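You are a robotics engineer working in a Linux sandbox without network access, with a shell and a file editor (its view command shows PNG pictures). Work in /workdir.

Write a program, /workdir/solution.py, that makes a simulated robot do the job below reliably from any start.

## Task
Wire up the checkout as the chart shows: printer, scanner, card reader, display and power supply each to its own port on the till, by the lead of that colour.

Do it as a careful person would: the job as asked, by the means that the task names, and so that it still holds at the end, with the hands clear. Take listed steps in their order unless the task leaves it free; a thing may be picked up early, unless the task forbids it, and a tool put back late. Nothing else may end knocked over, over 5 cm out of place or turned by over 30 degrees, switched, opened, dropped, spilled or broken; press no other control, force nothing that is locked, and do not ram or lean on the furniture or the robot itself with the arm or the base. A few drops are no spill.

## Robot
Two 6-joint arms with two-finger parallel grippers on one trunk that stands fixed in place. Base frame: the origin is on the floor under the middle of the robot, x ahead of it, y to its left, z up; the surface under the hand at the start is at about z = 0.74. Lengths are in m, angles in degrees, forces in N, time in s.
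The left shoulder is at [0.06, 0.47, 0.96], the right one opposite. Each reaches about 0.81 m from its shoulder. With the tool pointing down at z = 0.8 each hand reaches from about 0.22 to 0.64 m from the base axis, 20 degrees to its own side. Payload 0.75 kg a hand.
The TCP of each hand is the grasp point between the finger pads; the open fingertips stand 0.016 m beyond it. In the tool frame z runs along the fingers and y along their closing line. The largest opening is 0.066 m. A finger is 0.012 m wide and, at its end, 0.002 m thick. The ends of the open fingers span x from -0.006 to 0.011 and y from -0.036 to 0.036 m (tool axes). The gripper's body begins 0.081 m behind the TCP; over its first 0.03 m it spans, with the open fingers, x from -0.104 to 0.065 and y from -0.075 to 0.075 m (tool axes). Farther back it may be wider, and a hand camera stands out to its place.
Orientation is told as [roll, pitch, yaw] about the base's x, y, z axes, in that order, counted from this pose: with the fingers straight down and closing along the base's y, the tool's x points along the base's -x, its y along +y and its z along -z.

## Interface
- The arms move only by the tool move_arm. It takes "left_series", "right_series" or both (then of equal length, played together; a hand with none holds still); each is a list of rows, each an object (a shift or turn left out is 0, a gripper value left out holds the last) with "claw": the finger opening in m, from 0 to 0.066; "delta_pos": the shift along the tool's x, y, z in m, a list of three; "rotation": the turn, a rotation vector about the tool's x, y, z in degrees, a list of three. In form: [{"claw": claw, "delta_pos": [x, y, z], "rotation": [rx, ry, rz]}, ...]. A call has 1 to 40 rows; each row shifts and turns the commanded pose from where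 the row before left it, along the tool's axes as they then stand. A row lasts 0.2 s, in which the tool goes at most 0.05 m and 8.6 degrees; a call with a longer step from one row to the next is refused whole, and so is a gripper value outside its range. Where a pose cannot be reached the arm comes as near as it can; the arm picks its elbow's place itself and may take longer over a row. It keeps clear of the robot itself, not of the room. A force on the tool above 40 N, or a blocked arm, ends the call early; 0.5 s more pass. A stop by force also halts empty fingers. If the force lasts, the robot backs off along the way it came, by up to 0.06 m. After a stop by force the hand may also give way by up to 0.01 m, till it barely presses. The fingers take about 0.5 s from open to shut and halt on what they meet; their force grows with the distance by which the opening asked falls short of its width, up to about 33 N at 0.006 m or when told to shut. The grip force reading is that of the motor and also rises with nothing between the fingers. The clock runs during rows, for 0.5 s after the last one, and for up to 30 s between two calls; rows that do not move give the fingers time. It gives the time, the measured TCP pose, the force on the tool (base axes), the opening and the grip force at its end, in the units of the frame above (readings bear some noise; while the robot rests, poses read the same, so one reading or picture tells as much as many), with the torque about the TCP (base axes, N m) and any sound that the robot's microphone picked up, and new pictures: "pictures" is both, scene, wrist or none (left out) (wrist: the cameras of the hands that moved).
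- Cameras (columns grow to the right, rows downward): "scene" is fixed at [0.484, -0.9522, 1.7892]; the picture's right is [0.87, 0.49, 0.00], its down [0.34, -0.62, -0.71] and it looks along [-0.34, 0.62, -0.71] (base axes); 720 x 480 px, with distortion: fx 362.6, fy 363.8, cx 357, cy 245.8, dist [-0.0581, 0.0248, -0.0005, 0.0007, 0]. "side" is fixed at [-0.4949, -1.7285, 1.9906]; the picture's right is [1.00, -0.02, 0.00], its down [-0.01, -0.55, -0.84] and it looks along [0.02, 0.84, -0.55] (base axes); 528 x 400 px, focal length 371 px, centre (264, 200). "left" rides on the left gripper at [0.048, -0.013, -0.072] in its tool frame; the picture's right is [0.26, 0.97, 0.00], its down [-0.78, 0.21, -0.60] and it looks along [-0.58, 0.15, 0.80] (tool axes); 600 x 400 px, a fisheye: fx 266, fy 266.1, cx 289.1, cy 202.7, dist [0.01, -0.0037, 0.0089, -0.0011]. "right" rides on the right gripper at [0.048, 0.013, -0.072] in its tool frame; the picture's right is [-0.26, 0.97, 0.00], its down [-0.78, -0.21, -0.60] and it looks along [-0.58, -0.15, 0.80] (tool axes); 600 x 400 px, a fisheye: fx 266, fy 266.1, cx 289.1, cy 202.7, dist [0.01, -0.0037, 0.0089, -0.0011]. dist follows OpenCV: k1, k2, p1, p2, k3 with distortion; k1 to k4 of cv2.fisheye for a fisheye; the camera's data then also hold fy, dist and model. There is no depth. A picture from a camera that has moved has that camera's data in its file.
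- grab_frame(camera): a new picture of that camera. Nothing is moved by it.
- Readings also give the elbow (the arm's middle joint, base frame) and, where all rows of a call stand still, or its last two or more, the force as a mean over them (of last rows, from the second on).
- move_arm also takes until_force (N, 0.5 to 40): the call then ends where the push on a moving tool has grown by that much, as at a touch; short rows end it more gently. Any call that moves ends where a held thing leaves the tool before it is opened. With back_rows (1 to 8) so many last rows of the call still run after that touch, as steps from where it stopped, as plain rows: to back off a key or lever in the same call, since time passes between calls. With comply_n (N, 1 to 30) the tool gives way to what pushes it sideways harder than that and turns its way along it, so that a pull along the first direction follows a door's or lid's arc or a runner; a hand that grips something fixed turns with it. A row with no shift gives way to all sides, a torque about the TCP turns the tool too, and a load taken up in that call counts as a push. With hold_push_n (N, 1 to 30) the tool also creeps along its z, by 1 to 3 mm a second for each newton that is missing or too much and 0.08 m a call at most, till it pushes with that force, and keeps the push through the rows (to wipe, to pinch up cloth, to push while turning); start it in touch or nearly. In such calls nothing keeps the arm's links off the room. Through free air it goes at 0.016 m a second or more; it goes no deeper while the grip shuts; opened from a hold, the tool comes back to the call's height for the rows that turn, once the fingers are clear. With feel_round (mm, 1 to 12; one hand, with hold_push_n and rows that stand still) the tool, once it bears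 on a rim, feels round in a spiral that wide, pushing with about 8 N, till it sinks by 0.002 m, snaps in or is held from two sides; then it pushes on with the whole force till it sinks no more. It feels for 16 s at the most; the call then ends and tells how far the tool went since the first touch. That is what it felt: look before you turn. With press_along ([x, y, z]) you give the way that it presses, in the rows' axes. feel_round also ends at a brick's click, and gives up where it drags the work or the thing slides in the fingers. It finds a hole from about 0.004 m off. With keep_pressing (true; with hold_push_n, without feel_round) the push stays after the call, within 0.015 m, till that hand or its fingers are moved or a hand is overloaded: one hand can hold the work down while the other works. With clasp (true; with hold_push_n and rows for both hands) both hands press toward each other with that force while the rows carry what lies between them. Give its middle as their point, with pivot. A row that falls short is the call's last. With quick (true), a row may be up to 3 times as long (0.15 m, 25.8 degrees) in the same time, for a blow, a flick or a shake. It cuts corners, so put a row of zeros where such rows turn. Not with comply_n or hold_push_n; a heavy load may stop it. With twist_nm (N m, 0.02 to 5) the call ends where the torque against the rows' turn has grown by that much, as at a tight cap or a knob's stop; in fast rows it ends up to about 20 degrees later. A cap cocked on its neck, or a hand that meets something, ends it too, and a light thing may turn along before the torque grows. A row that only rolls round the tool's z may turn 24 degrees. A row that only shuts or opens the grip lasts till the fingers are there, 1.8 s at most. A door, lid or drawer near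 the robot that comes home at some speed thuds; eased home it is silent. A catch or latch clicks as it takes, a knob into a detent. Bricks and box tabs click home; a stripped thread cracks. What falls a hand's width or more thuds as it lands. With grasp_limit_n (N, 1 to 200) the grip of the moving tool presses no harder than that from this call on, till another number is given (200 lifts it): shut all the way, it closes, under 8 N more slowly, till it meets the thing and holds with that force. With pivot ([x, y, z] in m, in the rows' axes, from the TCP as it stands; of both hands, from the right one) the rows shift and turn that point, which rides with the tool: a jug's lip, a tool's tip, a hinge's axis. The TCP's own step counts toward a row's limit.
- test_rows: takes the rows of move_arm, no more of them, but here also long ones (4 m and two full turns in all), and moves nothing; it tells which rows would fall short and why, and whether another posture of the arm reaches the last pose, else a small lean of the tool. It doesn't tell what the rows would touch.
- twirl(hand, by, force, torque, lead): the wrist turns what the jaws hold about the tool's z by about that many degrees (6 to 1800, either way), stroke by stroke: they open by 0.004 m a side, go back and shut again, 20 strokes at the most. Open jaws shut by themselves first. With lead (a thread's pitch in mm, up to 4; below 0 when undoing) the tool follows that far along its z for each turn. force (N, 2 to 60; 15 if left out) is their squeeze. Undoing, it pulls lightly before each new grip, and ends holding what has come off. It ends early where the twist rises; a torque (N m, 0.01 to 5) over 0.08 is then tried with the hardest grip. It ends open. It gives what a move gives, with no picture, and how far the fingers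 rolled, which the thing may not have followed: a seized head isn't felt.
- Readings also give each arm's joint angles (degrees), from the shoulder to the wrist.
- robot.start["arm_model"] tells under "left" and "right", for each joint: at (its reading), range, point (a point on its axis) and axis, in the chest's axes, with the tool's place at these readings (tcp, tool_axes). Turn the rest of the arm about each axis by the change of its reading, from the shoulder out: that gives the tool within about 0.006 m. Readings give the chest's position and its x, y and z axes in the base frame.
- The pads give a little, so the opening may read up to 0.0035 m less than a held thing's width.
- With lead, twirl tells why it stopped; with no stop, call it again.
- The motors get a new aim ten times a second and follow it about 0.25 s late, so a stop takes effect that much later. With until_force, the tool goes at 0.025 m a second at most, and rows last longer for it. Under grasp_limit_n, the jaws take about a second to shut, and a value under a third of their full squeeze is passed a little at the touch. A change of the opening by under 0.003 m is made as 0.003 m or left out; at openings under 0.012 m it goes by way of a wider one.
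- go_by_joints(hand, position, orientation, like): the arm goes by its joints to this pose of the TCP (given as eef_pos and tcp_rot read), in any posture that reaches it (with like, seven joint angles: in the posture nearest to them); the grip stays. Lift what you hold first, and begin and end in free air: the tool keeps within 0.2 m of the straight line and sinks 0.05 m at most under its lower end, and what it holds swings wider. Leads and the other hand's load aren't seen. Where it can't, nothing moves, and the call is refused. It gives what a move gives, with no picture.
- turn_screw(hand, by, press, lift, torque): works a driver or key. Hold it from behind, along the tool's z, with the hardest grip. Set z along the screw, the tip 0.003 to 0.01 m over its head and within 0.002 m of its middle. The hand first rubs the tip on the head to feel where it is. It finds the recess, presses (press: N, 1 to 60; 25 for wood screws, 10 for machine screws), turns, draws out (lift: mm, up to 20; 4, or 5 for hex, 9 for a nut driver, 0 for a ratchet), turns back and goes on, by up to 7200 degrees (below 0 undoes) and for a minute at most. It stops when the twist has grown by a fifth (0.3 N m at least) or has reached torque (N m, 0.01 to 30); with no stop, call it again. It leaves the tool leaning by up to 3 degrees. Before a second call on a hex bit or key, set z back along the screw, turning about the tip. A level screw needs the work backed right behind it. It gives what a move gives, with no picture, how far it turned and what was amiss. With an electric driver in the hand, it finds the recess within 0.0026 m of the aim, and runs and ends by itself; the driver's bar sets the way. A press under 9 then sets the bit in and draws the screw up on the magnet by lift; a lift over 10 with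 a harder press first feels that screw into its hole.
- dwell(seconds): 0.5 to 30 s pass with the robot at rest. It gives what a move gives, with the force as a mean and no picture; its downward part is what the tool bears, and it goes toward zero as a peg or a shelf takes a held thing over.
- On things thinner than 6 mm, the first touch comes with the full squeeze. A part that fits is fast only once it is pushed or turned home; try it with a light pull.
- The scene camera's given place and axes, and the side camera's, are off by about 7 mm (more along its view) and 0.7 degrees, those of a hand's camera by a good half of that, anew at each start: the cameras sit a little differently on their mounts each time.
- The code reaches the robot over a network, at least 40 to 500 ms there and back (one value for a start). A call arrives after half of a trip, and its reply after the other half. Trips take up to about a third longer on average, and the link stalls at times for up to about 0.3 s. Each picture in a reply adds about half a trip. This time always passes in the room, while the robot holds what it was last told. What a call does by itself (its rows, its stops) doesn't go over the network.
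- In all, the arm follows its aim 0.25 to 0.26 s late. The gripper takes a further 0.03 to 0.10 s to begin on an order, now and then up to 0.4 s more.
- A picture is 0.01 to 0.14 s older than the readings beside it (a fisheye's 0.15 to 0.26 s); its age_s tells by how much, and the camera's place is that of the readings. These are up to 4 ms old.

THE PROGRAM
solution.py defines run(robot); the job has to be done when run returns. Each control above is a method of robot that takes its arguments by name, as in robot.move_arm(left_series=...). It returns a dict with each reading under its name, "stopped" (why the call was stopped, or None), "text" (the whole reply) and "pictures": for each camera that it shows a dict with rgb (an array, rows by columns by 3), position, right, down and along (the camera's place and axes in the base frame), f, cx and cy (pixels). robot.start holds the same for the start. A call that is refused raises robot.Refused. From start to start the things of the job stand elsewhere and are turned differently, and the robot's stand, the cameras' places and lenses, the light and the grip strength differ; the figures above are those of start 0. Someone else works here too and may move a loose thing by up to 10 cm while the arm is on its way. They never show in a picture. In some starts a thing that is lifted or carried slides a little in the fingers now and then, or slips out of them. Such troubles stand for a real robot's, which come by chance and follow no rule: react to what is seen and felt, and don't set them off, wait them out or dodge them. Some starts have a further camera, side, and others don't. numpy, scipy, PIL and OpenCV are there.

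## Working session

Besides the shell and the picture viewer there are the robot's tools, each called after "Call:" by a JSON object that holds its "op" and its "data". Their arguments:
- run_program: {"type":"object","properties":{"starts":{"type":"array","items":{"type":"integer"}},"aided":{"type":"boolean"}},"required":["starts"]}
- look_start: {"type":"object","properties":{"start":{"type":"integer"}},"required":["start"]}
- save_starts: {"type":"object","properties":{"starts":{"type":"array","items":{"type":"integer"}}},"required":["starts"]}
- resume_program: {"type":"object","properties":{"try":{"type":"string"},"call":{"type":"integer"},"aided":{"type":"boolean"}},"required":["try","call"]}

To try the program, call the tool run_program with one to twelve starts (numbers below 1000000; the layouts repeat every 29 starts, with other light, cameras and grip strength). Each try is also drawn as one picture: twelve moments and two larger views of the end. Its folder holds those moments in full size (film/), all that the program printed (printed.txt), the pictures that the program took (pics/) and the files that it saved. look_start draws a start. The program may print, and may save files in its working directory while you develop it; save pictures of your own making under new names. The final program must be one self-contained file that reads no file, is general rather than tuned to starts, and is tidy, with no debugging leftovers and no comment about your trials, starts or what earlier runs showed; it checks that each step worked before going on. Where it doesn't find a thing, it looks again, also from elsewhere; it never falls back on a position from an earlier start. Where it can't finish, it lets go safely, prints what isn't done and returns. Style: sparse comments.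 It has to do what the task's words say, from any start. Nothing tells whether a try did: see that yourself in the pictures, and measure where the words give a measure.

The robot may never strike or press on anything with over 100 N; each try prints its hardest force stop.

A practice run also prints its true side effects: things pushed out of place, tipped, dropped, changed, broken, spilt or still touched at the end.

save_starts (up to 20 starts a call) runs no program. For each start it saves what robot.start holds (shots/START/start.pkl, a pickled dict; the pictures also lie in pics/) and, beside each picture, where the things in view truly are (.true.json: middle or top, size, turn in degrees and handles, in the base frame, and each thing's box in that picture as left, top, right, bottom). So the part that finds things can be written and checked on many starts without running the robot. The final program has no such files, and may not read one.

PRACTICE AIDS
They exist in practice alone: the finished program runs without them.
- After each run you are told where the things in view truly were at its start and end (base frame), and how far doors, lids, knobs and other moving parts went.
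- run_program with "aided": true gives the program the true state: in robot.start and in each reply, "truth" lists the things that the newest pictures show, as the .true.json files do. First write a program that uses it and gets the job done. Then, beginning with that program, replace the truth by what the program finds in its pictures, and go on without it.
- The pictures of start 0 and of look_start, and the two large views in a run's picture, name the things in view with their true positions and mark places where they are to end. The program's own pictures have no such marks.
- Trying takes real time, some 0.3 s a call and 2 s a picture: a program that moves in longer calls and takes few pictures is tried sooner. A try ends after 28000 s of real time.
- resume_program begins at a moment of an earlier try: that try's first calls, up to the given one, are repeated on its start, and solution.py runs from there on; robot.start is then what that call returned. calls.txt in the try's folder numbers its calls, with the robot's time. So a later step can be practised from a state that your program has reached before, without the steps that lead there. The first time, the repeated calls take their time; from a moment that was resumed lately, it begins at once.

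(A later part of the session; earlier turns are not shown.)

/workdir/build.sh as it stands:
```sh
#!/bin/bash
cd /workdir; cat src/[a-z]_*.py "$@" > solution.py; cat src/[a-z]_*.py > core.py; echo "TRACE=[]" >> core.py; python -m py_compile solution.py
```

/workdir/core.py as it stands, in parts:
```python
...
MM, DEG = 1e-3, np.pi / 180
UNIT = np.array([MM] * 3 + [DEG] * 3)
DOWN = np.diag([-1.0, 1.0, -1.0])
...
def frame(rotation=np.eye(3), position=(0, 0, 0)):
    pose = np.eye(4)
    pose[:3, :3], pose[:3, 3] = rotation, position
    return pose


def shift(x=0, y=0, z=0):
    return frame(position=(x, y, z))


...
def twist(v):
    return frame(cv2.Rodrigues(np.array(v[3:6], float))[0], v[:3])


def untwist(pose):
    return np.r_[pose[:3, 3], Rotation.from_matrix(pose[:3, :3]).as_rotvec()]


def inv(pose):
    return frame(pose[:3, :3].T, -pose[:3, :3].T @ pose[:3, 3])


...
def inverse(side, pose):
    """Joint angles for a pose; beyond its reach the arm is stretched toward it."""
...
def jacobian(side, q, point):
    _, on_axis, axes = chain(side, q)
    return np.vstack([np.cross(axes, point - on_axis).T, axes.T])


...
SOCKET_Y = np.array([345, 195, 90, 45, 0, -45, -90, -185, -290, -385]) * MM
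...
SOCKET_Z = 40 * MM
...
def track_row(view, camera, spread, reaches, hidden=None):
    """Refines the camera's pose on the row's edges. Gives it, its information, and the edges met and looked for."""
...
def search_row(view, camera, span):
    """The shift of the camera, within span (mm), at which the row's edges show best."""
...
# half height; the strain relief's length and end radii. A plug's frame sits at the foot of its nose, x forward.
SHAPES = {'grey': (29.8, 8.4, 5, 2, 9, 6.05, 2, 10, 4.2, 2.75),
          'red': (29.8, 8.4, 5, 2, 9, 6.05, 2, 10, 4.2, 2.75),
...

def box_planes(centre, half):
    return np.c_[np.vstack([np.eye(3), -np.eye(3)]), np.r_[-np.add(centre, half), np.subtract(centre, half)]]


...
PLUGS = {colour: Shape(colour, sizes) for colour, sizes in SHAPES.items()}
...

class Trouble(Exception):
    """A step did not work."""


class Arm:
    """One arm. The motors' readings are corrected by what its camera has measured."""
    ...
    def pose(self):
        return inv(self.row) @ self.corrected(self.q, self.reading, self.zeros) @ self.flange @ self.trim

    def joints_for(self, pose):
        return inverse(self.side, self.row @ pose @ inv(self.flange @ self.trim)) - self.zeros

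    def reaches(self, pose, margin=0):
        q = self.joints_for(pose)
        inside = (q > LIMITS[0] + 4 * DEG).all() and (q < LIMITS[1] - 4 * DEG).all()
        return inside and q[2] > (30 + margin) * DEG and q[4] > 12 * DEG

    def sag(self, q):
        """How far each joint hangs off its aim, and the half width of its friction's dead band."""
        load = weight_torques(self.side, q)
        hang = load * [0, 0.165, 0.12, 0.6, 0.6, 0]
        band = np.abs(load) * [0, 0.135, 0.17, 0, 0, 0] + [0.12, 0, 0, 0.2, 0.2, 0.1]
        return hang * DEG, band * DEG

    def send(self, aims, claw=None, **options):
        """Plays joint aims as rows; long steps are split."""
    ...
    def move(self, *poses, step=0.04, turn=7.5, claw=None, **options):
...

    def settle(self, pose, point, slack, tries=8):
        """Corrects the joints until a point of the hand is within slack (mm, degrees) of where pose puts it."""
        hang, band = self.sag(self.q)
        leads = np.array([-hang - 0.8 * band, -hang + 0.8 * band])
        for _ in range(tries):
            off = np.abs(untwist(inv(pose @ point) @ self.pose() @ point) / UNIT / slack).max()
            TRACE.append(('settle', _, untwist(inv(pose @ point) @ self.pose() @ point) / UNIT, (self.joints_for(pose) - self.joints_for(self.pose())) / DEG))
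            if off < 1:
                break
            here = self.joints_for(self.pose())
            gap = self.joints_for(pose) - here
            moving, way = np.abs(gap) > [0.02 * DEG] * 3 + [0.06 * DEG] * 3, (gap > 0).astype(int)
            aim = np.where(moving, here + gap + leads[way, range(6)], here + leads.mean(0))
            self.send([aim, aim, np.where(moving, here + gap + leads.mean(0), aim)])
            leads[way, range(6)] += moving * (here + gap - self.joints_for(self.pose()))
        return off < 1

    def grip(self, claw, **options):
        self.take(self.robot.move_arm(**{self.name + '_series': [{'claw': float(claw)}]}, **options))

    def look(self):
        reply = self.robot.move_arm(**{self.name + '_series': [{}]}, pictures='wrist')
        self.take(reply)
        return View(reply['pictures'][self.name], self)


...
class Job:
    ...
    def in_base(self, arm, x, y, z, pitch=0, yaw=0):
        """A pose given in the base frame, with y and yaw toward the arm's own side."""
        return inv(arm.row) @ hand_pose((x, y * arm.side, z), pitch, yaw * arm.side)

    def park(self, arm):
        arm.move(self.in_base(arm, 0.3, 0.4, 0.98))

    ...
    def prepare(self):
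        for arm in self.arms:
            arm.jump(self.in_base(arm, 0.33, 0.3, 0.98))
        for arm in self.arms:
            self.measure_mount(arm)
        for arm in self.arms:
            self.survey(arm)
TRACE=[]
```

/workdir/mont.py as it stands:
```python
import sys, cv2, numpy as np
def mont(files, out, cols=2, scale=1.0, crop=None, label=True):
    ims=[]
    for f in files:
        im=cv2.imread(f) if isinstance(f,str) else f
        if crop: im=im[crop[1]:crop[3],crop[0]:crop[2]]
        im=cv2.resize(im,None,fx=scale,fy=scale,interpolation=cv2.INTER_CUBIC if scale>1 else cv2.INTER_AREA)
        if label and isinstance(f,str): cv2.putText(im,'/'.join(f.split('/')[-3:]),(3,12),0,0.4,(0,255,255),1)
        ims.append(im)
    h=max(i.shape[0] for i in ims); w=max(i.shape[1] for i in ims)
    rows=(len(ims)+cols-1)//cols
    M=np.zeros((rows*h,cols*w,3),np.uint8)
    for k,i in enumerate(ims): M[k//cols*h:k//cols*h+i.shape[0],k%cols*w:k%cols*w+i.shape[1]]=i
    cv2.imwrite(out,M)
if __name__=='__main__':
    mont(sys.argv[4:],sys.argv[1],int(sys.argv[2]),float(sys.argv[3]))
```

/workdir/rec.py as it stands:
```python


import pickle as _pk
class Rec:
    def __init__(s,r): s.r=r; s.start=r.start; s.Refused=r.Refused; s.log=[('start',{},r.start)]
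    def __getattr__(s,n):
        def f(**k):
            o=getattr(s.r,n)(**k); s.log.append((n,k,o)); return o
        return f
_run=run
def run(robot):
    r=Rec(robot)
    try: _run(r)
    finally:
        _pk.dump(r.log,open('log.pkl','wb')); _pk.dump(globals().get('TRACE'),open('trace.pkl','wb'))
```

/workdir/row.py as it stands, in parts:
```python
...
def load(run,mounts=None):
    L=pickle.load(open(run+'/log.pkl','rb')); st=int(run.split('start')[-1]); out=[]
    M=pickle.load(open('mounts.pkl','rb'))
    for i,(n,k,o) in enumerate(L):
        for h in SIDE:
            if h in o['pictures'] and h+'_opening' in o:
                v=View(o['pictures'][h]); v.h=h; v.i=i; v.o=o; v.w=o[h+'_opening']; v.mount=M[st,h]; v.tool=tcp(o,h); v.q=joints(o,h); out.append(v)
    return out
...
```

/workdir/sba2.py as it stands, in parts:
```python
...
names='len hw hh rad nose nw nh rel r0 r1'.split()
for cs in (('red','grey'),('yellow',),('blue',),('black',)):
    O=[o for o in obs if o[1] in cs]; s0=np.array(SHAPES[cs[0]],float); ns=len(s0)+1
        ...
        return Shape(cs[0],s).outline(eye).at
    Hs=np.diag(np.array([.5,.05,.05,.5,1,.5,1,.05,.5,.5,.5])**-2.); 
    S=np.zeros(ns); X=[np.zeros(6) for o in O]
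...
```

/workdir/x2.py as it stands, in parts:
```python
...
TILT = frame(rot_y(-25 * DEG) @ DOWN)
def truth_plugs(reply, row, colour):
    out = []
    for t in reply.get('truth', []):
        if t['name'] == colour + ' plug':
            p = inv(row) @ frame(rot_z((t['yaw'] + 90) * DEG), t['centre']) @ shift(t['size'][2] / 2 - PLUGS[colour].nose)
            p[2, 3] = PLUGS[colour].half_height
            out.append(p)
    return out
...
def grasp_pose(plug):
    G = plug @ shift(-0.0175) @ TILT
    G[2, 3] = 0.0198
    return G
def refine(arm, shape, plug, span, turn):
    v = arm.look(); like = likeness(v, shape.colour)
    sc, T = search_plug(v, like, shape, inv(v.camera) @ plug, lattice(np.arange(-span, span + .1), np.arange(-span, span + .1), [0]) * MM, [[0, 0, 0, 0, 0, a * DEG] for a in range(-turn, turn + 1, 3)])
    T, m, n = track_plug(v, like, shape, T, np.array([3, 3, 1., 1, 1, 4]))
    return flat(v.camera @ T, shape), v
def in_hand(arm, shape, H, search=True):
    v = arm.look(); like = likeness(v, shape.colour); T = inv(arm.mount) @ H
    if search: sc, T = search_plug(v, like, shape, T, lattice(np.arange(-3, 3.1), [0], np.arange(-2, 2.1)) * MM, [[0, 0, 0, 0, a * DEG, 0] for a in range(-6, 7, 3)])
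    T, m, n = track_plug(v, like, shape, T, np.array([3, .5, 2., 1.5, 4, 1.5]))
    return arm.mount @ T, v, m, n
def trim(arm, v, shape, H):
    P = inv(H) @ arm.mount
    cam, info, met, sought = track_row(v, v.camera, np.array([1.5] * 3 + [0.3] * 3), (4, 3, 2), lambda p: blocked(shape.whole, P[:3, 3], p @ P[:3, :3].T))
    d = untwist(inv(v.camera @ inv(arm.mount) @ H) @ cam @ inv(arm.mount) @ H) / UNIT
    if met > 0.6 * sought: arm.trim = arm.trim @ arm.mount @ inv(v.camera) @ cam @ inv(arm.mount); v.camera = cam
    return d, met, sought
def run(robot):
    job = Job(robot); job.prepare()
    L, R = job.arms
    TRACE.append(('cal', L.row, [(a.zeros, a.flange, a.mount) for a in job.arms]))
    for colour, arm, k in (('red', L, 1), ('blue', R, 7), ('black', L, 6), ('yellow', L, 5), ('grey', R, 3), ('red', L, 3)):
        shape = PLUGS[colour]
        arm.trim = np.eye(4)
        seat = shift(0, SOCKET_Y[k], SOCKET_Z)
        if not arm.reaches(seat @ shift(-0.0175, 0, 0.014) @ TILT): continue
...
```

```bash
cd /workdir && sed -i "s/for cs in (('red','grey'),/for cs in (('red',),('grey',),/; s/\[.5,.05,.05,.5,1,.5,1,.05,.5,.5,.5\]/[.5,.3,.05,.5,1,.5,1,.05,.5,.5,.001]/" sba2.py && python sba2.py
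```

```text
('red',) 42 15 {'len': 30.4, 'hw': 8.51, 'hh': 5.07, 'rad': 2.91, 'nose': 8.79, 'nw': 6.18, 'nh': 1.12, 'rel': 10.0, 'r0': 4.2, 'r1': 2.93} px -0.0 sd [0.1  0.02 0.03 0.09 0.09 0.02 0.07 0.05 0.03 0.02 0.  ] 0.11399594091880516
('grey',) 17 6 {'len': 29.71, 'hw': 8.28, 'hh': 4.97, 'rad': 2.49, 'nose': 9.1, 'nw': 6.14, 'nh': 1.04, 'rel': 10.0, 'r0': 4.24, 'r1': 2.64} px -0.0 sd [0.18 0.04 0.04 0.18 0.17 0.05 0.12 0.05 0.1  0.05 0.  ] 0.21593990591756265
('yellow',) 47 30 {'len': 29.94, 'hw': 10.4, 'hh': 5.54, 'rad': 2.44, 'nose': 8.4, 'nw': 7.13, 'nh': 1.49, 'rel': 10.0, 'r0': 4.08, 'r1': 2.79} px -0.0 sd [0.08 0.02 0.03 0.09 0.07 0.03 0.05 0.05 0.04 0.02 0.  ] 0.12234166791255588
('blue',) 44 23 {'len': 29.91, 'hw': 7.49, 'hh': 6.55, 'rad': 2.33, 'nose': 11.4, 'nw': 5.94, 'nh': 3.96, 'rel': 10.0, 'r0': 4.12, 'r1': 2.92} px -0.0 sd [0.08 0.02 0.03 0.08 0.08 0.02 0.06 0.05 0.05 0.02 0.  ] 0.09436449982111306
('black',) 11 9 {'len': 29.68, 'hw': 5.83, 'hh': 6.0, 'rad': 2.13, 'nose': 9.93, 'nw': 2.58, 'nh': 2.7, 'rel': 10.0, 'r0': 4.23, 'r1': 2.77} px -0.0 sd [0.14 0.04 0.04 0.16 0.12 0.05 1.   0.05 0.08 0.04 0.  ] 0.0851382337042115
```

```bash
cd /workdir && python - <<'E'
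s=open('src/c_zplug.py').read()
a=s.index("SHAPES = {"); b=s.index("def box_planes")
s=s[:a]+'''SHAPES = {'grey': (30.2, 8.4, 5, 2.7, 8.8, 6.15, 1.1, 10, 4.2, 2.8),
          'red': (30.4, 8.5, 5.05, 2.9, 8.8, 6.15, 1.1, 10, 4.2, 2.9),
          'blue': (29.9, 7.5, 6.55, 2.3, 11.4, 5.95, 3.95, 10, 4.1, 2.9),
          'yellow': (29.9, 10.4, 5.55, 2.45, 8.4, 7.15, 1.5, 10, 4.1, 2.8),
          'black': (29.7, 5.85, 6, 2.1, 9.9, 2.6, 2.6, 10, 4.2, 2.8)}


'''+s[b:]
open('src/c_zplug.py','w').write(s)
s=open('src/d_arm.py').read()
a=s.index("    def settle("); b=s.index("    def grip(")
s=s[:a]+'''    def advance(self, pose, point, force=0.0):
        """One step to pose, pressing a point of the hand along x. The joints keep the lead that they have needed."""
        q = self.joints_for(pose)
        push = jacobian(self.side, q, (self.row @ pose @ point)[:3, 3])[:3].T @ self.row[:3, 0] * force
        aim = q - self.sag(q)[0] + self.lead + COMPLIANCE * push
        self.send([aim, aim])

    def learn(self, pose, gain):
        self.lead += gain * (self.joints_for(pose) - self.joints_for(self.pose()))

'''+s[b:]
s=s.replace('''class Trouble''','''COMPLIANCE = np.array([0.8, 0.17, 0.24, 0.7, 0.36, 4]) * DEG


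class Trouble''')
open('src/d_arm.py','w').write(s)
s=open('x2.py').read()
a=s.index("def run(robot)")
s=s[:a].replace("    cam, info, met, sought = track_row(v, v.camera,","    cam, info, met, sought = track_row(v, search_row(v, v.camera, span) if span else v.camera,").replace("def trim(arm, v, shape, H):","def trim(arm, v, shape, H, span=None):").replace("met > 0.6 * sought","met > 0.7 * sought")
open('xlib.py','w').write(s)
E
cat > x3.py <<'E'
def run(robot):
    job = Job(robot); job.prepare()
    L, R = job.arms
    TRACE.append(('cal', L.row, [(a.zeros, a.flange, a.mount) for a in job.arms]))
    for colour, arm, k in (('red', L, 1), ('blue', R, 7), ('yellow', L, 5), ('black', L, 6), ('black', R, 6), ('grey', R, 3)):
        shape = PLUGS[colour]
        arm.trim = np.eye(4)
        seat = shift(0, SOCKET_Y[k], SOCKET_Z)
        if not arm.reaches(seat @ shift(-0.0175, 0, 0.014) @ TILT): continue
        arm.move(job.in_base(arm, 0.33, {'red': .35, 'blue': .1, 'grey': .3}.get(colour, .12), 1.0), claw=0.066); arm.look()
        for plug in truth_plugs(arm.reply, arm.row, colour):
            if not arm.reaches(grasp_pose(plug)) or plug[0, 3] > -0.02: continue
            def shot(tag, v, *more):
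                TRACE.append(('shot', colour, tag, arm.name, len(robot.log) - 1, v.camera, H, arm.pose(), arm.opening, k, *more))
            def note(tag):
                TRACE.append(('note', colour, tag, off(), arm.force, len(robot.log) - 1))
            try:
                arm.move(shift(z=0.16) @ grasp_pose(plug), shift(z=0.06) @ grasp_pose(plug), claw=0.066)
                plug, v = refine(arm, shape, plug, 15, 12)
                arm.move(shift(z=0.025) @ grasp_pose(plug), claw=0.04)
                plug, v = refine(arm, shape, plug, 4, 3)
                G = grasp_pose(plug)
                arm.move(G, step=0.008)
                H = inv(arm.pose()) @ plug; H = frame(inv(TILT)[:3, :3], H[:3, 3] * [1, 0, 1])
                arm.grip(0)
                arm.move(shift(z=0.05) @ G, step=0.02)
                H, v, m, n = in_hand(arm, shape, H); shot('lift', v, m, n)
                S = lambda x, y=0, z=0: shift(x * MM - shape.nose, y * MM, z * MM) @ seat @ inv(H)
                tip = lambda: H @ shift(shape.nose)
                off = lambda: untwist(inv(seat) @ arm.pose() @ tip()) / UNIT
                arm.move(shift(z=0.08) @ G, shift(-0.04, 0, 0.05) @ S(-20), S(-40), S(-28))
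                trim(arm, arm.look(), shape, H, (6, 6, 6))
                arm.lead = None
                for y, z in ((0, 0), (0, 1), (0, -1), (1, 0), (0, 0)):
                    arm.move(S(-22, y, z), step=0.006)
                    if arm.lead is None or not arm.lead.any(): arm.lead = arm.sag(arm.q)[1] * np.clip((arm.joints_for(S(0)) - arm.joints_for(S(-10))) / (0.2 * DEG), -1, 1)
                    for x in (-18, -15, -12, -9, -6, -3):
                        arm.advance(S(x, y, z), tip()); arm.learn(S(x, y, z), 0.5 * (x > -18)); note(f'a{x}')
                        if x == -9:
                            H1, v, m, n = in_hand(arm, shape, H, False)
                            if colour != 'black' and m > 0.6 * n: H = H1
                            shot('gap', v, m, n, *trim(arm, v, shape, H))
                    arm.advance(S(0, y, z), tip()); note('a0')
                    for force in (2, 4, 6, 9, 12, 15, 18, 21, 24, 27, 30):
                        e = off()
                        if np.hypot(e[1], e[2]) > 3 or np.linalg.norm(arm.force) > 33: break
                        arm.advance(S(e[0] + 0.5, y, z), tip(), force); note(f'f{force}')
                    arm.advance(S(off()[0], y, z), tip(), 0); note('relax')
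                    shot('end', arm.look())
                    if off()[0] > 3:
                        lead = arm.lead; arm.lead = -lead
                        for force in (3, 6, 9, 12, 15, 18, 22, 26):
                            arm.advance(S(off()[0] - 0.5), tip(), -force); note(f'p{force}')
                            if off()[0] < 0 or np.linalg.norm(arm.force) > 33: break
                        arm.lead = lead
                        if off()[0] > 0: break
            except Trouble as e:
                TRACE.append(('trouble', colour, str(e)))
            arm.lead = np.zeros(6)
            if off()[0] < 0: arm.move(shift(-0.06, 0, 0) @ arm.pose(), shift(z=0.08) @ G, shift(z=0.002) @ G)
            arm.grip(0.03); shot('open', arm.look())
            arm.move(shift(-0.01, 0, 0.04) @ arm.pose()); shot('after', arm.look())
            arm.move(shift(-0.03, 0, 0.08) @ arm.pose())
            job.park(arm)
            break
E
./build.sh xlib.py x3.py rec.py
cat > an11.py <<'E'
from core import *
import pickle,sys
np.set_printoptions(precision=1,suppress=True,linewidth=220)
for d in sys.argv[2:]:
  L=pickle.load(open(d+'/log.pkl','rb')); T=pickle.load(open(d+'/trace.pkl','rb')); line=''
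  for t in T:
    if t[0]=='trouble': print(line,t[2][:90]); line=''
    if t[0]=='shot' and t[2] in('lift',): print('==',d[-2:],t[1],t[3],t[9])
    if t[0]=='shot' and t[2]=='gap': line+=f'[{t[10]}/{t[11]} {t[13]}/{t[14]}] '
    if t[0]=='shot' and t[2]=='end':
        tr=max([p for p in L[t[4]][2]['truth'] if p['name']==t[1]+' plug'],key=lambda p:p['centre'][2]); print(line,'tilt',tr['tilt'],tr['yaw']); line=''
    if t[0]=='note':
        e=t[3]; snd=[v for k,v in L[t[5]][2].items() if 'sound' in k or 'hear' in k]
        if t[2] in sys.argv[1].split(','): continue
        line+=f'{t[2]}:{e[0]:.1f},{e[1]:.1f},{e[2]:.1f}'+(f'({np.linalg.norm(t[4]):.0f})' if t[2][0] in 'fp' else '')+(str(snd) if snd else '')+' '
  print(line)
E
```

```text
(no output)
```

Call:
{"op": "run_program", "data": {"starts": [29,41], "aided": true}}

```text
start 29: the program ran to its end; ended at 463 s after 339 calls; force stops 0; side effects: none; picture: runs/011_start29/film.png
truly, at the start (base frame, m): grey lead middle [0.409, -0.145, 0.742]; grey plug middle [0.411, -0.242, 0.745], turned -151.0 degrees; grey plug middle [0.447, -0.222, 0.745], turned -151.0 degrees; red lead middle [0.45, 0.267, 0.742]; red plug middle [0.388, 0.386, 0.745], turned 25.0 degrees; red plug middle [0.424, 0.402, 0.745], turned 25.0 degrees; blue lead middle [0.303, -0.246, 0.743]; blue plug middle [0.3, -0.107, 0.746], turned -7.0 degrees; blue plug middle [0.34, -0.112, 0.746], turned -7.0 degrees; yellow lead middle [0.331, 0.292, 0.742]; yellow plug middle [0.304, 0.159, 0.745], turned 177.0 degrees; yellow plug middle [0.344, 0.156, 0.745], turned 177.0 degrees; black lead middle [0.407, -0.036, 0.743]; black plug middle [0.384, 0.045, 0.746], turned 28.0 degrees; black plug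 middle [0.419, 0.063, 0.746], turned 28.0 degrees
truly, at the end (base frame, m): grey lead middle [0.41, -0.145, 0.742]; grey plug middle [0.411, -0.242, 0.745], turned -151.0 degrees; grey plug middle [0.447, -0.222, 0.745], turned -151.0 degrees; red lead middle [0.42, 0.245, 0.742]; red plug middle [0.388, 0.381, 0.745], turned -1.0 degrees; red plug middle [0.42, 0.37, 0.745], turned 31.0 degrees; blue lead middle [0.319, -0.178, 0.751]; blue plug middle [0.481, -0.145, 0.78], turned -90.0 degrees; blue plug middle [0.34, -0.112, 0.746], turned -5.0 degrees; yellow lead middle [0.317, -0.007, 0.749]; yellow plug middle [0.475, -0.007, 0.779], turned -86.0 degrees; yellow plug middle [0.375, 0.125, 0.745], turned -49.0 degrees; black lead middle [0.404, -0.015, 0.754]; black plug middle [0.48, -0.05, 0.78], turned -90.0 degrees; black plug middle [0.417, 0.063, 0.746], turned 7.0 degrees

start 41: the program ran to its end; ended at 548 s after 366 calls; force stops 0; side effects: none; picture: runs/011_start41/film.png
truly, at the start (base frame, m): grey lead middle [0.405, -0.297, 0.745]; grey plug middle [0.364, -0.42, 0.745], turned 177.0 degrees; grey plug middle [0.42, -0.442, 0.746], turned 177.0 degrees; red lead middle [0.394, 0.249, 0.742]; red plug middle [0.332, 0.37, 0.745], turned 19.0 degrees; red plug middle [0.369, 0.383, 0.745], turned 19.0 degrees; blue lead middle [0.365, -0.28, 0.744]; blue plug middle [0.277, -0.172, 0.746], turned 28.0 degrees; blue plug middle [0.312, -0.152, 0.746], turned 30.0 degrees; yellow lead middle [0.22, 0.209, 0.742]; yellow plug middle [0.215, 0.072, 0.745], turned -174.0 degrees; yellow plug middle [0.255, 0.077, 0.745], turned -174.0 degrees; black lead middle [0.347, -0.103, 0.742]; black plug middle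 [0.328, 0.035, 0.746], turned -15.0 degrees; black plug middle [0.367, 0.025, 0.746], turned -15.0 degrees; wiring chart middle [0.7, 0.03, 0.873], turned -91.0 degrees
truly, at the end (base frame, m): grey lead middle [0.362, -0.144, 0.755]; grey plug middle [0.425, 0.035, 0.78], turned -89.0 degrees; grey plug middle [0.431, -0.368, 0.747], turned 20.0 degrees; red lead middle [0.351, 0.222, 0.743]; red plug middle [0.331, 0.365, 0.745], turned -10.0 degrees; red plug middle [0.371, 0.343, 0.745], turned 19.0 degrees; blue lead middle [0.357, -0.27, 0.744]; blue plug middle [0.271, -0.163, 0.747], turned 6.0 degrees; blue plug middle [0.309, -0.143, 0.746], turned 26.0 degrees; yellow lead middle [0.22, 0.209, 0.742]; yellow plug middle [0.215, 0.072, 0.745], turned -174.0 degrees; yellow plug middle [0.255, 0.077, 0.745], turned -174.0 degrees; black lead middle [0.328, -0.133, 0.751]; black plug middle [0.43, -0.1, 0.78], turned -90.0 degrees; black plug middle [0.363, 0.005, 0.746], turned -28.0 degrees
```

```bash
cd /workdir && python an11.py a-18,a-15,a-12,a-9 runs/011_start29 runs/011_start41
```

```text
== 29 red left 1
[28/32 54/54] a-6:-7.0,0.6,-1.4 a-3:-2.3,-0.9,1.1 a0:0.6,0.4,-0.0 f2:1.9,0.5,-0.3(6) f4:3.5,0.1,-0.3(9) f6:4.2,-0.2,-0.3(9) f9:5.4,-0.1,-0.6(12) f12:7.4,0.1,-0.2(12) f15:10.1,-0.2,-0.4(15)['snap'] f18:10.7,-0.3,-0.7(28) f21:10.8,-0.4,-0.8(30) f24:10.7,-0.6,-0.9(33) relax:10.6,0.5,-0.7  tilt 90 -90.0
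p3:10.1,0.8,-0.4(11) p6:9.5,1.1,-0.4(12) p9:8.4,1.3,-0.5(12) p12:-2.6,-5.4,-2.0(3)['pop'] [30/34 65/65] a-6:-4.6,-0.0,1.6 a-3:-3.5,0.8,1.5 a0:-0.1,-0.6,0.9 f2:1.2,1.0,0.5(3) f4:1.4,0.7,0.4(7) f6:2.6,0.2,0.5(9) f9:2.9,-0.1,0.6(10) f12:4.0,-0.1,0.7(13) f15:4.5,-0.2,0.6(14) f18:6.3,-0.4,0.7(16) f21:9.2,-0.6,0.7(18)['snap'] f24:9.4,-0.6,0.6(26) f27:9.4,-0.9,0.4(29) f30:9.5,-1.0,0.2(31) relax:9.4,0.7,0.5  tilt 89 -90.0
p3:9.2,0.8,0.6(10) p6:8.8,1.0,0.8(11) p9:7.0,1.1,0.5(13) p12:-9.9,-12.4,-1.9(2)['pop'] [27/34 59/59] a-6:-6.1,0.4,-1.5 a-3:-2.8,-0.2,-1.2 a0:-0.8,0.7,-1.8 f2:2.1,2.2,-0.9(5) f4:2.2,1.7,-1.4(10) f6:3.9,0.7,-0.8(7) f9:5.2,-0.1,-0.7(10) f12:7.1,-0.2,-0.7(15) f15:10.0,-0.3,-0.8(13)['snap'] f18:10.9,-0.6,-1.0(23) f21:11.1,-0.6,-1.1(30) f24:11.0,-0.8,-1.3(31) f27:11.1,-1.0,-1.4(32) f30:11.6,-1.0,-1.6(34) relax:11.7,0.6,-1.7  tilt 89 -90.0
p3:11.2,0.7,-1.4(15) p6:9.7,1.0,-1.3(15) p9:-2.7,-8.1,-2.4(3)['pop'] [29/35 55/55] a-6:-3.9,1.3,0.3 a-3:-2.1,1.0,-0.6 a0:0.1,1.7,-0.0 f2:1.3,2.3,0.3(4) f4:1.3,2.1,0.3(9) f6:1.4,2.0,0.3(9) f9:1.3,1.9,0.1(14) f12:1.3,1.6,-0.0(15) f15:1.4,1.5,0.0(19) f18:1.5,1.4,0.0(27) f21:1.9,0.8,-0.1(25) f24:1.9,0.6,-0.2(30) f27:2.0,0.4,-0.2(35) relax:3.0,0.0,-1.2  tilt 91 -88.0
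[29/37 49/49] a-6:-6.7,-0.0,0.9 a-3:-3.3,-0.3,-0.6 a0:-0.1,0.6,-0.6 f2:1.4,0.4,0.2(5) f4:2.3,0.4,0.5(6) f6:3.2,0.1,0.3(8) f9:3.5,-0.1,0.3(11) f12:4.9,-0.4,0.0(13) f15:5.6,-0.5,-0.1(17) f18:6.1,-0.8,-0.1(23) f21:8.8,-0.4,-0.0(18)['snap'] f24:10.1,-1.0,-0.0(27) f27:10.4,-1.0,-0.2(34) relax:10.1,0.4,-0.1  tilt 87 -90.0
== 29 blue right 7
p3:9.9,0.6,-0.1(4) p6:9.8,0.9,-0.2(10) p9:9.7,0.9,-0.1(12) p12:7.4,0.8,0.1(13) p15:-14.1,-18.6,-3.4(2)['pop'] [28/38 115/119] a-6:-7.2,-1.8,-0.8 a-3:-3.0,-0.1,0.7 a0:-0.8,1.6,-0.4 f2:1.1,-0.4,-0.1(6) f4:2.4,-0.1,-0.2(6) f6:4.0,-0.1,-0.2(7) f9:6.2,0.1,-0.2(11) f12:8.1,-0.3,-0.2(15) f15:11.3,-0.1,-0.1(14)['snap'] f18:12.1,0.1,-0.2(20) f21:12.2,-0.0,-0.2(27) f24:12.4,0.1,-0.3(33) f27:12.5,0.1,-0.3(34) relax:12.2,0.3,-0.3  tilt 90 -90.0
p3:11.8,0.2,0.1(13) p6:11.8,0.1,0.1(16) p9:11.6,0.0,0.1(15) p12:9.3,0.0,0.2(13) p15:-21.8,25.6,-2.5(3)['pop'] [31/37 116/119] a-6:-5.1,-0.9,1.1 a-3:-3.1,0.9,1.4 a0:-0.3,0.4,1.8 f2:0.0,0.4,1.9(6) f4:0.2,0.4,1.6(7) f6:1.4,-0.0,1.4(9) f9:5.0,-0.1,1.4(9) f12:5.4,-0.0,1.3(17) f15:5.7,-0.0,1.3(18) f18:6.0,-0.0,1.2(23) f21:8.3,-0.2,0.7(23) f24:11.7,-0.2,1.1(22)['snap'] f27:12.6,-0.1,0.4(33) relax:12.5,0.1,0.3  tilt 89 -90.0
p3:12.1,-0.1,0.6(10) p6:11.9,0.1,0.6(12) p9:11.8,0.0,0.7(15) p12:10.1,-0.0,0.6(14) p15:6.6,0.2,0.6(10) p18:-30.9,32.2,-4.3(3)['pop'] [30/38 115/120] a-6:-6.8,-0.2,-1.4 a-3:-2.1,1.0,-0.5 a0:-0.4,-0.4,-1.7 f2:1.0,-0.5,-1.8(5) f4:1.7,-0.4,-1.9(7) f6:2.8,-0.4,-1.8(10) f9:4.9,-0.3,-1.7(11) f12:5.0,-0.2,-1.8(16) f15:5.2,-0.2,-1.8(24) f18:5.3,-0.3,-1.8(23) f21:5.4,-0.5,-1.8(27) f24:12.1,-0.5,-0.4(17)['snap'] f27:13.2,-0.2,-0.3(33)  stopped in row 2 (right hand): the arm was blocked; the commanded pose is now the measured
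== 29 yellow left 5
[33/38 98/115] a-6:-5.2,0.4,-0.1 a-3:-3.4,-0.0,-0.0 a0:-0.9,-1.0,0.6 f2:-0.6,-0.7,0.5(2) f4:0.3,-0.7,0.5(5) f6:1.0,-1.3,0.5(14) f9:1.3,-1.5,0.5(14) f12:2.1,-1.7,0.6(13) f15:3.1,-1.6,0.4(13) f18:3.4,-2.1,0.7(22)  stopped in row 2 (left hand): the arm was blocked; the commanded pose is now the measured 
== 29 black right 6
[0/25 139/149] a-6:-6.4,0.7,-1.1 a-3:-3.4,-1.0,-0.6 a0:-0.9,-0.8,0.1 f2:2.0,-2.2,0.1(7) f4:3.0,-0.3,-0.2(10) f6:3.9,-0.4,-0.2(10) f9:4.7,-0.2,-0.2(14) f12:5.5,-0.1,0.0(17) f15:6.0,-0.0,0.1(15) f18:7.0,-0.1,-0.1(19) f21:7.3,-0.0,-0.0(19)  stopped in row 2 (right hand): the arm was blocked; the commanded pose is now the measured

== 41 red left 1
[30/33 40/40] a-6:-6.6,0.2,-0.4 a-3:-2.4,-0.2,-0.2 a0:0.3,-1.4,0.9 f2:0.5,-1.9,0.7(7) f4:0.5,-1.9,0.5(11) f6:0.6,-2.1,0.1(12) f9:0.7,-2.1,0.1(16) f12:0.8,-2.1,0.1(19) f15:0.9,-2.1,0.0(21) f18:1.0,-2.2,-0.0(27) f21:1.1,-2.1,-0.0(25) f24:1.1,-2.0,-0.2(31) f27:1.1,-2.2,-0.2(34) relax:0.6,-3.1,-0.8  tilt 91 -91.0
[31/34 41/41] a-6:-5.5,-0.1,2.2 a-3:-3.3,-0.3,0.9 a0:-0.1,-1.0,2.4 f2:2.6,0.9,1.9(5) f4:4.3,0.2,1.9(10) f6:4.7,0.1,1.9(14) f9:5.0,0.2,1.8(16) f12:5.0,0.2,1.8(17) f15:5.2,0.3,1.8(22) f18:5.2,0.2,1.8(22) f21:6.1,0.4,1.7(24) f24:6.5,0.4,1.6(27) f27:6.8,0.5,1.7(32) f30:7.2,0.3,1.9(35) relax:7.0,0.1,2.0  tilt 81 -89.0
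p3:7.0,0.2,2.1(6) p6:6.8,0.2,2.2(6) p9:6.7,0.1,2.2(9) p12:6.6,0.0,2.2(12) p15:6.5,0.0,2.2(15) p18:6.3,0.0,2.0(17) p22:-28.0,-25.7,-4.1(1) [27/33 40/40] a-6:-2.6,-0.4,0.1 a-3:-3.2,-0.4,-0.3 a0:-2.7,-0.1,-0.6 f2:-0.9,2.7,-0.9(1) f4:1.7,5.5,-0.3(4) relax:1.0,3.4,-0.5  tilt 88 -90.0
[31/32 41/41] a-6:-0.3,-1.0,4.1 a-3:-1.6,-1.3,2.6 a0:-2.0,0.1,0.2 f2:-0.6,1.8,0.4(1) f4:1.6,5.5,-0.6(3) relax:-1.1,3.6,-3.5  tilt 90 -91.0
[29/31 42/42] a-6:-6.2,1.0,-0.3 a-3:-3.1,0.3,-0.4 a0:-0.2,0.2,-0.2 f2:1.8,0.7,-0.7(4) f4:3.2,0.5,-0.6(7) f6:3.8,0.7,-0.6(9) f9:4.1,0.6,-0.6(11) f12:5.5,0.7,-0.7(13) f15:6.5,0.8,-0.8(16) f18:8.2,0.9,-0.7(16) f21:10.4,0.8,-0.7(23)['snap'] f24:10.6,0.8,-0.7(28) f27:10.7,0.7,-0.8(32) f30:10.9,0.8,-0.7(37) relax:10.5,0.7,-0.6  tilt 90 -90.0
== 41 blue right 7
p3:10.0,0.7,-0.3(10) p6:9.0,0.7,-0.3(12) p9:9.0,0.7,-0.4(13) p12:8.8,0.6,-0.3(15) p15:6.8,0.6,-0.5(13) p18:-23.6,-20.3,-5.6(2)['pop'] [28/31 115/117] a-6:-5.9,-2.2,0.0 a-3:-4.4,-1.0,-0.4 a0:-0.4,-1.2,0.3 f2:0.5,-1.3,0.5(5) f4:1.6,-0.4,1.0(5) f6:3.1,0.1,0.8(7) f9:4.5,0.1,0.8(10) f12:6.7,0.3,0.7(17) f15:8.0,0.7,0.5(19) f18:8.9,1.1,0.3(22) f21:9.0,1.1,0.3(24) f24:9.3,1.3,0.3(26) f27:12.6,0.8,0.2(23)['snap'] f30:13.3,0.9,-0.3(36) relax:13.0,0.1,-0.4  tilt 89 -90.0
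p3:12.8,-0.0,-0.2(12) p6:12.2,-0.3,-0.3(15) p9:10.5,-0.0,-0.2(15) p12:2.8,0.2,-0.4(6)['pop'] p15:-22.1,13.9,-7.6(4) [31/33 117/119] a-6:-5.9,0.2,1.2 a-3:-3.6,-0.6,-0.4 a0:-0.4,0.1,1.5 f2:1.7,-0.3,1.1(4) f4:3.0,-0.2,1.5(5) f6:3.3,-0.1,1.5(7) f9:4.0,-0.1,1.2(11) f12:4.4,-0.0,1.3(12) f15:5.0,0.3,1.3(13) f18:6.0,0.3,1.6(17) f21:6.1,0.4,1.6(18) f24:6.6,0.5,1.2(24) f27:7.9,0.5,1.3(28) f30:8.0,0.6,1.3(29) relax:7.8,-0.2,1.4  tilt 86 -90.0
p3:7.7,-0.4,1.4(10) p6:7.6,-0.4,1.2(16) p9:7.6,-0.4,1.3(19) p12:7.5,-0.7,1.3(22) p15:7.5,-0.7,1.3(22) p18:-21.6,21.4,-3.4(1) [28/32 114/116] a-6:-1.3,1.9,2.1 a-3:-2.8,1.8,-0.0 a0:-1.7,-1.0,-2.4 f2:-0.4,-2.2,-2.0(2) f4:-0.5,-2.3,-2.2(6) relax:-1.2,-2.0,-2.5  tilt 90 -90.0
[31/35 127/128] a-6:-6.2,1.2,-0.7 a-3:-2.8,2.1,0.1 a0:-0.6,2.0,-0.7 f2:-0.6,2.2,-0.8(5) f4:-0.6,2.4,-0.8(7) f6:-0.6,2.4,-1.1(9) f9:-0.6,2.5,-1.1(11) f12:-0.6,2.6,-1.1(14) f15:-0.7,2.8,-0.8(17) f18:-0.6,2.9,-0.8(18) f21:-0.5,3.0,-0.9(23) relax:-0.7,2.4,-1.0  tilt 90 -90.0
[31/35 122/123] a-6:-5.9,1.5,-0.2 a-3:-3.5,0.2,-0.3 a0:-0.6,-0.3,-0.1 f2:1.0,0.1,-0.3(4) f4:1.4,0.3,-0.3(4) f6:1.7,0.3,0.3(7) f9:2.7,0.6,-0.0(8) f12:4.4,0.7,0.2(9) f15:6.4,0.7,0.1(13) f18:7.4,0.7,0.1(16) f21:10.9,0.8,0.2(17)['snap'] f24:12.4,0.9,0.1(26) f27:12.5,1.2,-0.1(32) f30:12.7,1.1,-0.2(38) relax:12.6,0.1,-0.2  tilt 90 -90.0
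== 41 black right 6
p3:12.2,-0.2,0.1(14) p6:11.0,0.1,-0.0(13) p9:9.8,-0.1,0.2(13) p12:3.5,0.2,-0.4(6) p15:-19.7,14.7,-5.9(2)['pop'] [0/26 141/142] a-6:-5.8,2.0,1.2 a-3:-2.5,-1.0,0.6 a0:-0.2,-1.6,-0.5 f2:1.0,-0.0,0.3(4) f4:2.0,0.4,-0.1(7) f6:4.1,0.3,-0.1(11) f9:4.5,0.4,0.1(13) f12:5.1,0.6,0.1(15) f15:5.8,0.8,0.1(17) f18:7.2,0.9,0.3(15) f21:10.0,0.9,0.3(18)['snap'] f24:10.3,1.2,0.1(29)  stopped in row 2 (right hand): the arm was blocked; the commanded pose is now the measured
== 41 grey right 3
[33/36 104/111] a-6:-2.9,-1.5,-0.1 a-3:-2.3,-0.7,-0.3 a0:-1.2,0.9,0.6 f2:2.1,-1.0,-0.3(2) f4:3.3,-0.3,-0.0(13) f6:4.0,0.0,-0.3(15) f9:4.5,0.4,-0.2(18) f12:4.5,0.4,-0.1(16) f15:6.0,0.3,0.3(13) f18:6.1,0.4,0.5(22)  stopped in row 2 (right hand): the arm was blocked; the commanded pose is now the measured
```

```bash
cd /workdir
cat > k3.py <<'E'
from k1 import *
np.set_printoptions(precision=1)
for st in (29,41):
    L=pickle.load(open(f'runs/011_start{st}/log.pkl','rb')); cmd={}; hist=[]
    for i,(n,k,o) in enumerate(L):
        if n=='go_by_joints': cmd[k['hand']]=frame(Rotation.from_euler('xyz',k['orientation'],degrees=True).as_matrix()@DOWN,k['position'])
        if n!='move_arm': continue
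        for h in ('left','right'):
            if h+'_series' not in k: continue
            s=1 if h=='left' else -1
            for r in k[h+'_series']: cmd[h]=cmd[h]@twist(np.r_[r.get('delta_pos',[0,0,0]),np.array(r.get('rotation',[0,0,0]))*DEG])
            rd=frame(Rotation.from_euler('xyz',o[h+'_tcp_rot'],degrees=True).as_matrix()@DOWN,o[h+'_eef_pos'])
            d=untwist(inv(rd)@cmd[h])/UNIT
            hist.append((st,i,h,round(np.linalg.norm(d[:3]),1),round(np.linalg.norm(d[3:]),1),(inverse(s,cmd[h])-inverse(s,rd))/DEG,o[h+'_wrist_force'],o['time_s'],len(k[h+'_series']),(rd[:3,3]*1000)))
            if o['stopped']:
                for x in hist[-3:]: print(*x)
                print(o['stopped']); cmd[h]=rd; pend=3
                for n2,k2,o2 in L[i+1:i+3]: print('    then',k2.keys(),np.array(o2[h+'_eef_pos'])*1000,o2[h+'_wrist_force'])
    print('max lag',sorted([(x[3],x[4],x[1]) for x in hist])[-8:])
for i,(n,k,o) in enumerate(L):
    if 'snap' in o['text']: print([ (kk,v) for kk,v in o.items() if 'snap' in str(v) and kk!='text']); break
E
python k3.py
```

```text
29 260 right 62.9 6.1 [-5.8 -1.3 -1.6 -2.1 -0.   0.5] [-14.8, 3.8, -7.0] 344.6 2 [ 480.5 -143.2  792.1]
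29 261 right 75.8 6.5 [-7.2 -1.  -2.4 -2.1 -0.6 -0.7] [-32.3, -3.6, 1.3] 345.7 2 [ 481.7 -142.7  792.4]
29 262 right 85.1 7.0 [-8.2 -1.  -2.7 -2.  -0.9 -1.3] [-2.8, -1.3, 2.9] 347.0 2 [ 481.5 -142.3  792.6]
stopped in row 2 (right hand): the arm was blocked; the commanded pose is now the measured one
    then dict_keys(['right_series']) [ 482.  -142.6  792.8] [1.9, 0.6, -0.2]
    then dict_keys(['right_series', 'pictures']) [ 481.9 -142.6  792.8] [0.1, 0.3, 0.6]
29 295 left 70.9 6.1 [-5.8 -0.7 -1.6 -1.7  0.3 -0.1] [-13.0, -3.1, 1.5] 396.3 2 [476.2   1.1 797.1]
29 296 left 85.0 7.6 [-7.  -0.8 -1.6 -2.1 -0.   0.3] [-21.0, 4.6, 0.4] 397.4 2 [476.5   0.7 797.4]
29 297 left 97.8 8.4 [-8.1 -1.  -1.3 -2.5 -0.7  0.2] [-5.3, 9.6, -1.7] 398.6 2 [476.7   1.8 797.9]
stopped in row 2 (left hand): the arm was blocked; the commanded pose is now the measured one
    then dict_keys(['left_series']) [476.9   1.8 798. ] [-2.1, 5.6, 0.2]
    then dict_keys(['left_series', 'pictures']) [476.9   1.7 798.1] [-3.2, 4.2, 0.1]
29 331 right 67.5 5.9 [-6.   0.2 -1.6 -2.3 -0.2  0.5] [-19.2, -3.0, -1.1] 450.6 2 [471.5 -48.3 793.4]
29 332 right 79.4 6.9 [-7.   0.2 -1.9 -2.6 -0.1  0.4] [-18.8, -0.5, -1.6] 451.7 2 [471.8 -48.3 793.5]
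29 333 right 88.6 7.9 [-7.8 -0.2 -1.4 -3.  -0.3  1. ] [-0.8, -0.8, -0.8] 452.9 2 [475.1 -48.2 793.5]
stopped in row 2 (right hand): the arm was blocked; the commanded pose is now the measured one
    then dict_keys(['right_series']) [475.6 -48.6 793.7] [1.1, 1.9, 0.0]
    then dict_keys(['right_series', 'pictures']) [475.5 -48.6 793.7] [1.3, 0.9, 0.1]
max lag [(np.float64(75.8), np.float64(6.5), 261), (np.float64(75.8), np.float64(6.8), 234), (np.float64(76.1), np.float64(7.0), 208), (np.float64(79.4), np.float64(6.9), 332), (np.float64(85.0), np.float64(7.6), 296), (np.float64(85.1), np.float64(7.0), 262), (np.float64(88.6), np.float64(7.9), 333), (np.float64(97.8), np.float64(8.4), 297)]
41 323 right 61.9 6.4 [-6.1 -0.7 -1.7 -1.9 -0.2  0.8] [-17.5, 2.0, -2.3] 479.2 2 [ 428.9 -103.9  791.4]
41 324 right 73.2 7.1 [-7.3 -0.7 -2.  -2.3 -0.6  0.5] [-28.8, -3.6, 2.3] 480.4 2 [ 429.2 -103.4  791.3]
41 325 right 81.9 7.8 [-8.2 -0.7 -2.3 -2.4 -0.7  0.3] [-1.6, -2.2, 3.5] 481.7 2 [ 429.  -104.2  791.1]
stopped in row 2 (right hand): the arm was blocked; the commanded pose is now the measured one
    then dict_keys(['right_series']) [ 429.1 -104.2  791.2] [-0.3, -1.5, 0.1]
    then dict_keys(['right_series', 'pictures']) [ 429.1 -104.1  791.2] [-1.0, -1.0, 0.2]
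41 358 right 70.0 5.7 [-6.  -0.6  0.9 -2.2 -1.1  0.5] [-12.5, 1.8, 0.6] 534.9 2 [431.6  31.7 791.9]
41 359 right 85.6 7.1 [-7.3 -0.4  0.4 -2.5 -1.1  0.5] [-20.7, -6.1, -0.9] 536.1 2 [431.7  31.8 792. ]
41 360 right 99.9 8.0 [-8.5 -0.6  0.5 -2.8 -1.3  0.4] [-1.6, -2.1, 2.1] 537.5 2 [431.7  31.5 791.2]
stopped in row 2 (right hand): the arm was blocked; the commanded pose is now the measured one
    then dict_keys(['right_series']) [431.6  31.3 789.5] [0.2, 2.0, -0.4]
    then dict_keys(['right_series', 'pictures']) [431.6  31.3 789.6] [-0.1, 1.7, -0.9]
max lag [(np.float64(64.1), np.float64(7.0), 193), (np.float64(65.0), np.float64(6.2), 146), (np.float64(66.3), np.float64(7.0), 91), (np.float64(70.0), np.float64(5.7), 358), (np.float64(73.2), np.float64(7.1), 324), (np.float64(81.9), np.float64(7.8), 325), (np.float64(85.6), np.float64(7.1), 359), (np.float64(99.9), np.float64(8.0), 360)]
[('heard', 'snap')]
```

```bash
cd /workdir
python - <<'E'
from core import *
import pickle
from mont import mont
L=pickle.load(open('runs/011_start29/log.pkl','rb'))
P=[(i,o['pictures']) for i,(n,k,o) in enumerate(L) if o.get('pictures')]
ims=[]
for i,p in P[5:17]:
    for c in p.values(): ims.append(c['rgb'][::-1,::-1,::-1])
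mont(ims,'v/a.png',3)
E
python - <<'E'
import json,glob,numpy as np
print(open(glob.glob('/workdir/shots/0/pics/*scene.true.json')[0]).read()[:1500])
E
```

```text
{"time_s": 0.0, "things": [{"name": "grey lead", "centre": [0.409, -0.145, 0.742], "corners": [[0.401, -0.222, 0.745], [0.49, -0.105, 0.742], [0.428, -0.075, 0.742], [0.335, -0.209, 0.742]], "top_z": 0.745, "box": [424, 293, 478, 320]}, {"name": "grey plug", "centre": [0.411, -0.242, 0.745], "size": [0.017, 0.01, 0.049], "yaw": -151.0, "tilt": 90, "foot_top_z": [0.74, 0.75], "box": [439, 320, 446, 333]}, {"name": "grey plug", "centre": [0.447, -0.222, 0.745], "size": [0.017, 0.01, 0.049], "yaw": -151.0, "tilt": 90, "foot_top_z": [0.74, 0.75], "box": [451, 320, 458, 333]}, {"name": "red lead", "centre": [0.45, 0.267, 0.742], "corners": [[0.462, 0.171, 0.742], [0.493, 0.18, 0.742], [0.433, 0.382, 0.745], [0.397, 0.365, 0.745]], "top_z": 0.745, "box": [486, 220, 500, 256]}, {"name": "red plug", "centre": [0.388, 0.386, 0.745], "size": [0.017, 0.01, 0.049], "yaw": 25.0, "tilt": 90, "foot_top_z": [0.74, 0.75], "box": [483, 212, 488, 220]}, {"name": "red plug", "centre": [0.424, 0.402, 0.745], "size": [0.017, 0.01, 0.049], "yaw": 25.0, "tilt": 90, "foot_top_z": [0.74, 0.75], "box": [491, 213, 497, 220]}, {"name": "blue lead", "centre": [0.303, -0.246, 0.743], "corners": [[0.302, -0.346, 0.742], [0.337, -0.136, 0.746], [0.297, -0.132, 0.746], [0.276, -0.341, 0.742]], "top_z": 0.746, "box": [392, 290, 433, 339]}, {"name": "blue plug", "centre": [0.3, -0.107, 0.746], "size": [0.015, 0.013, 0.053], "yaw": -7.0, "tilt": 90, "foot_top_z": [0.74, 0.753], "box": [422, 280, 430, 291]}, {"na
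```

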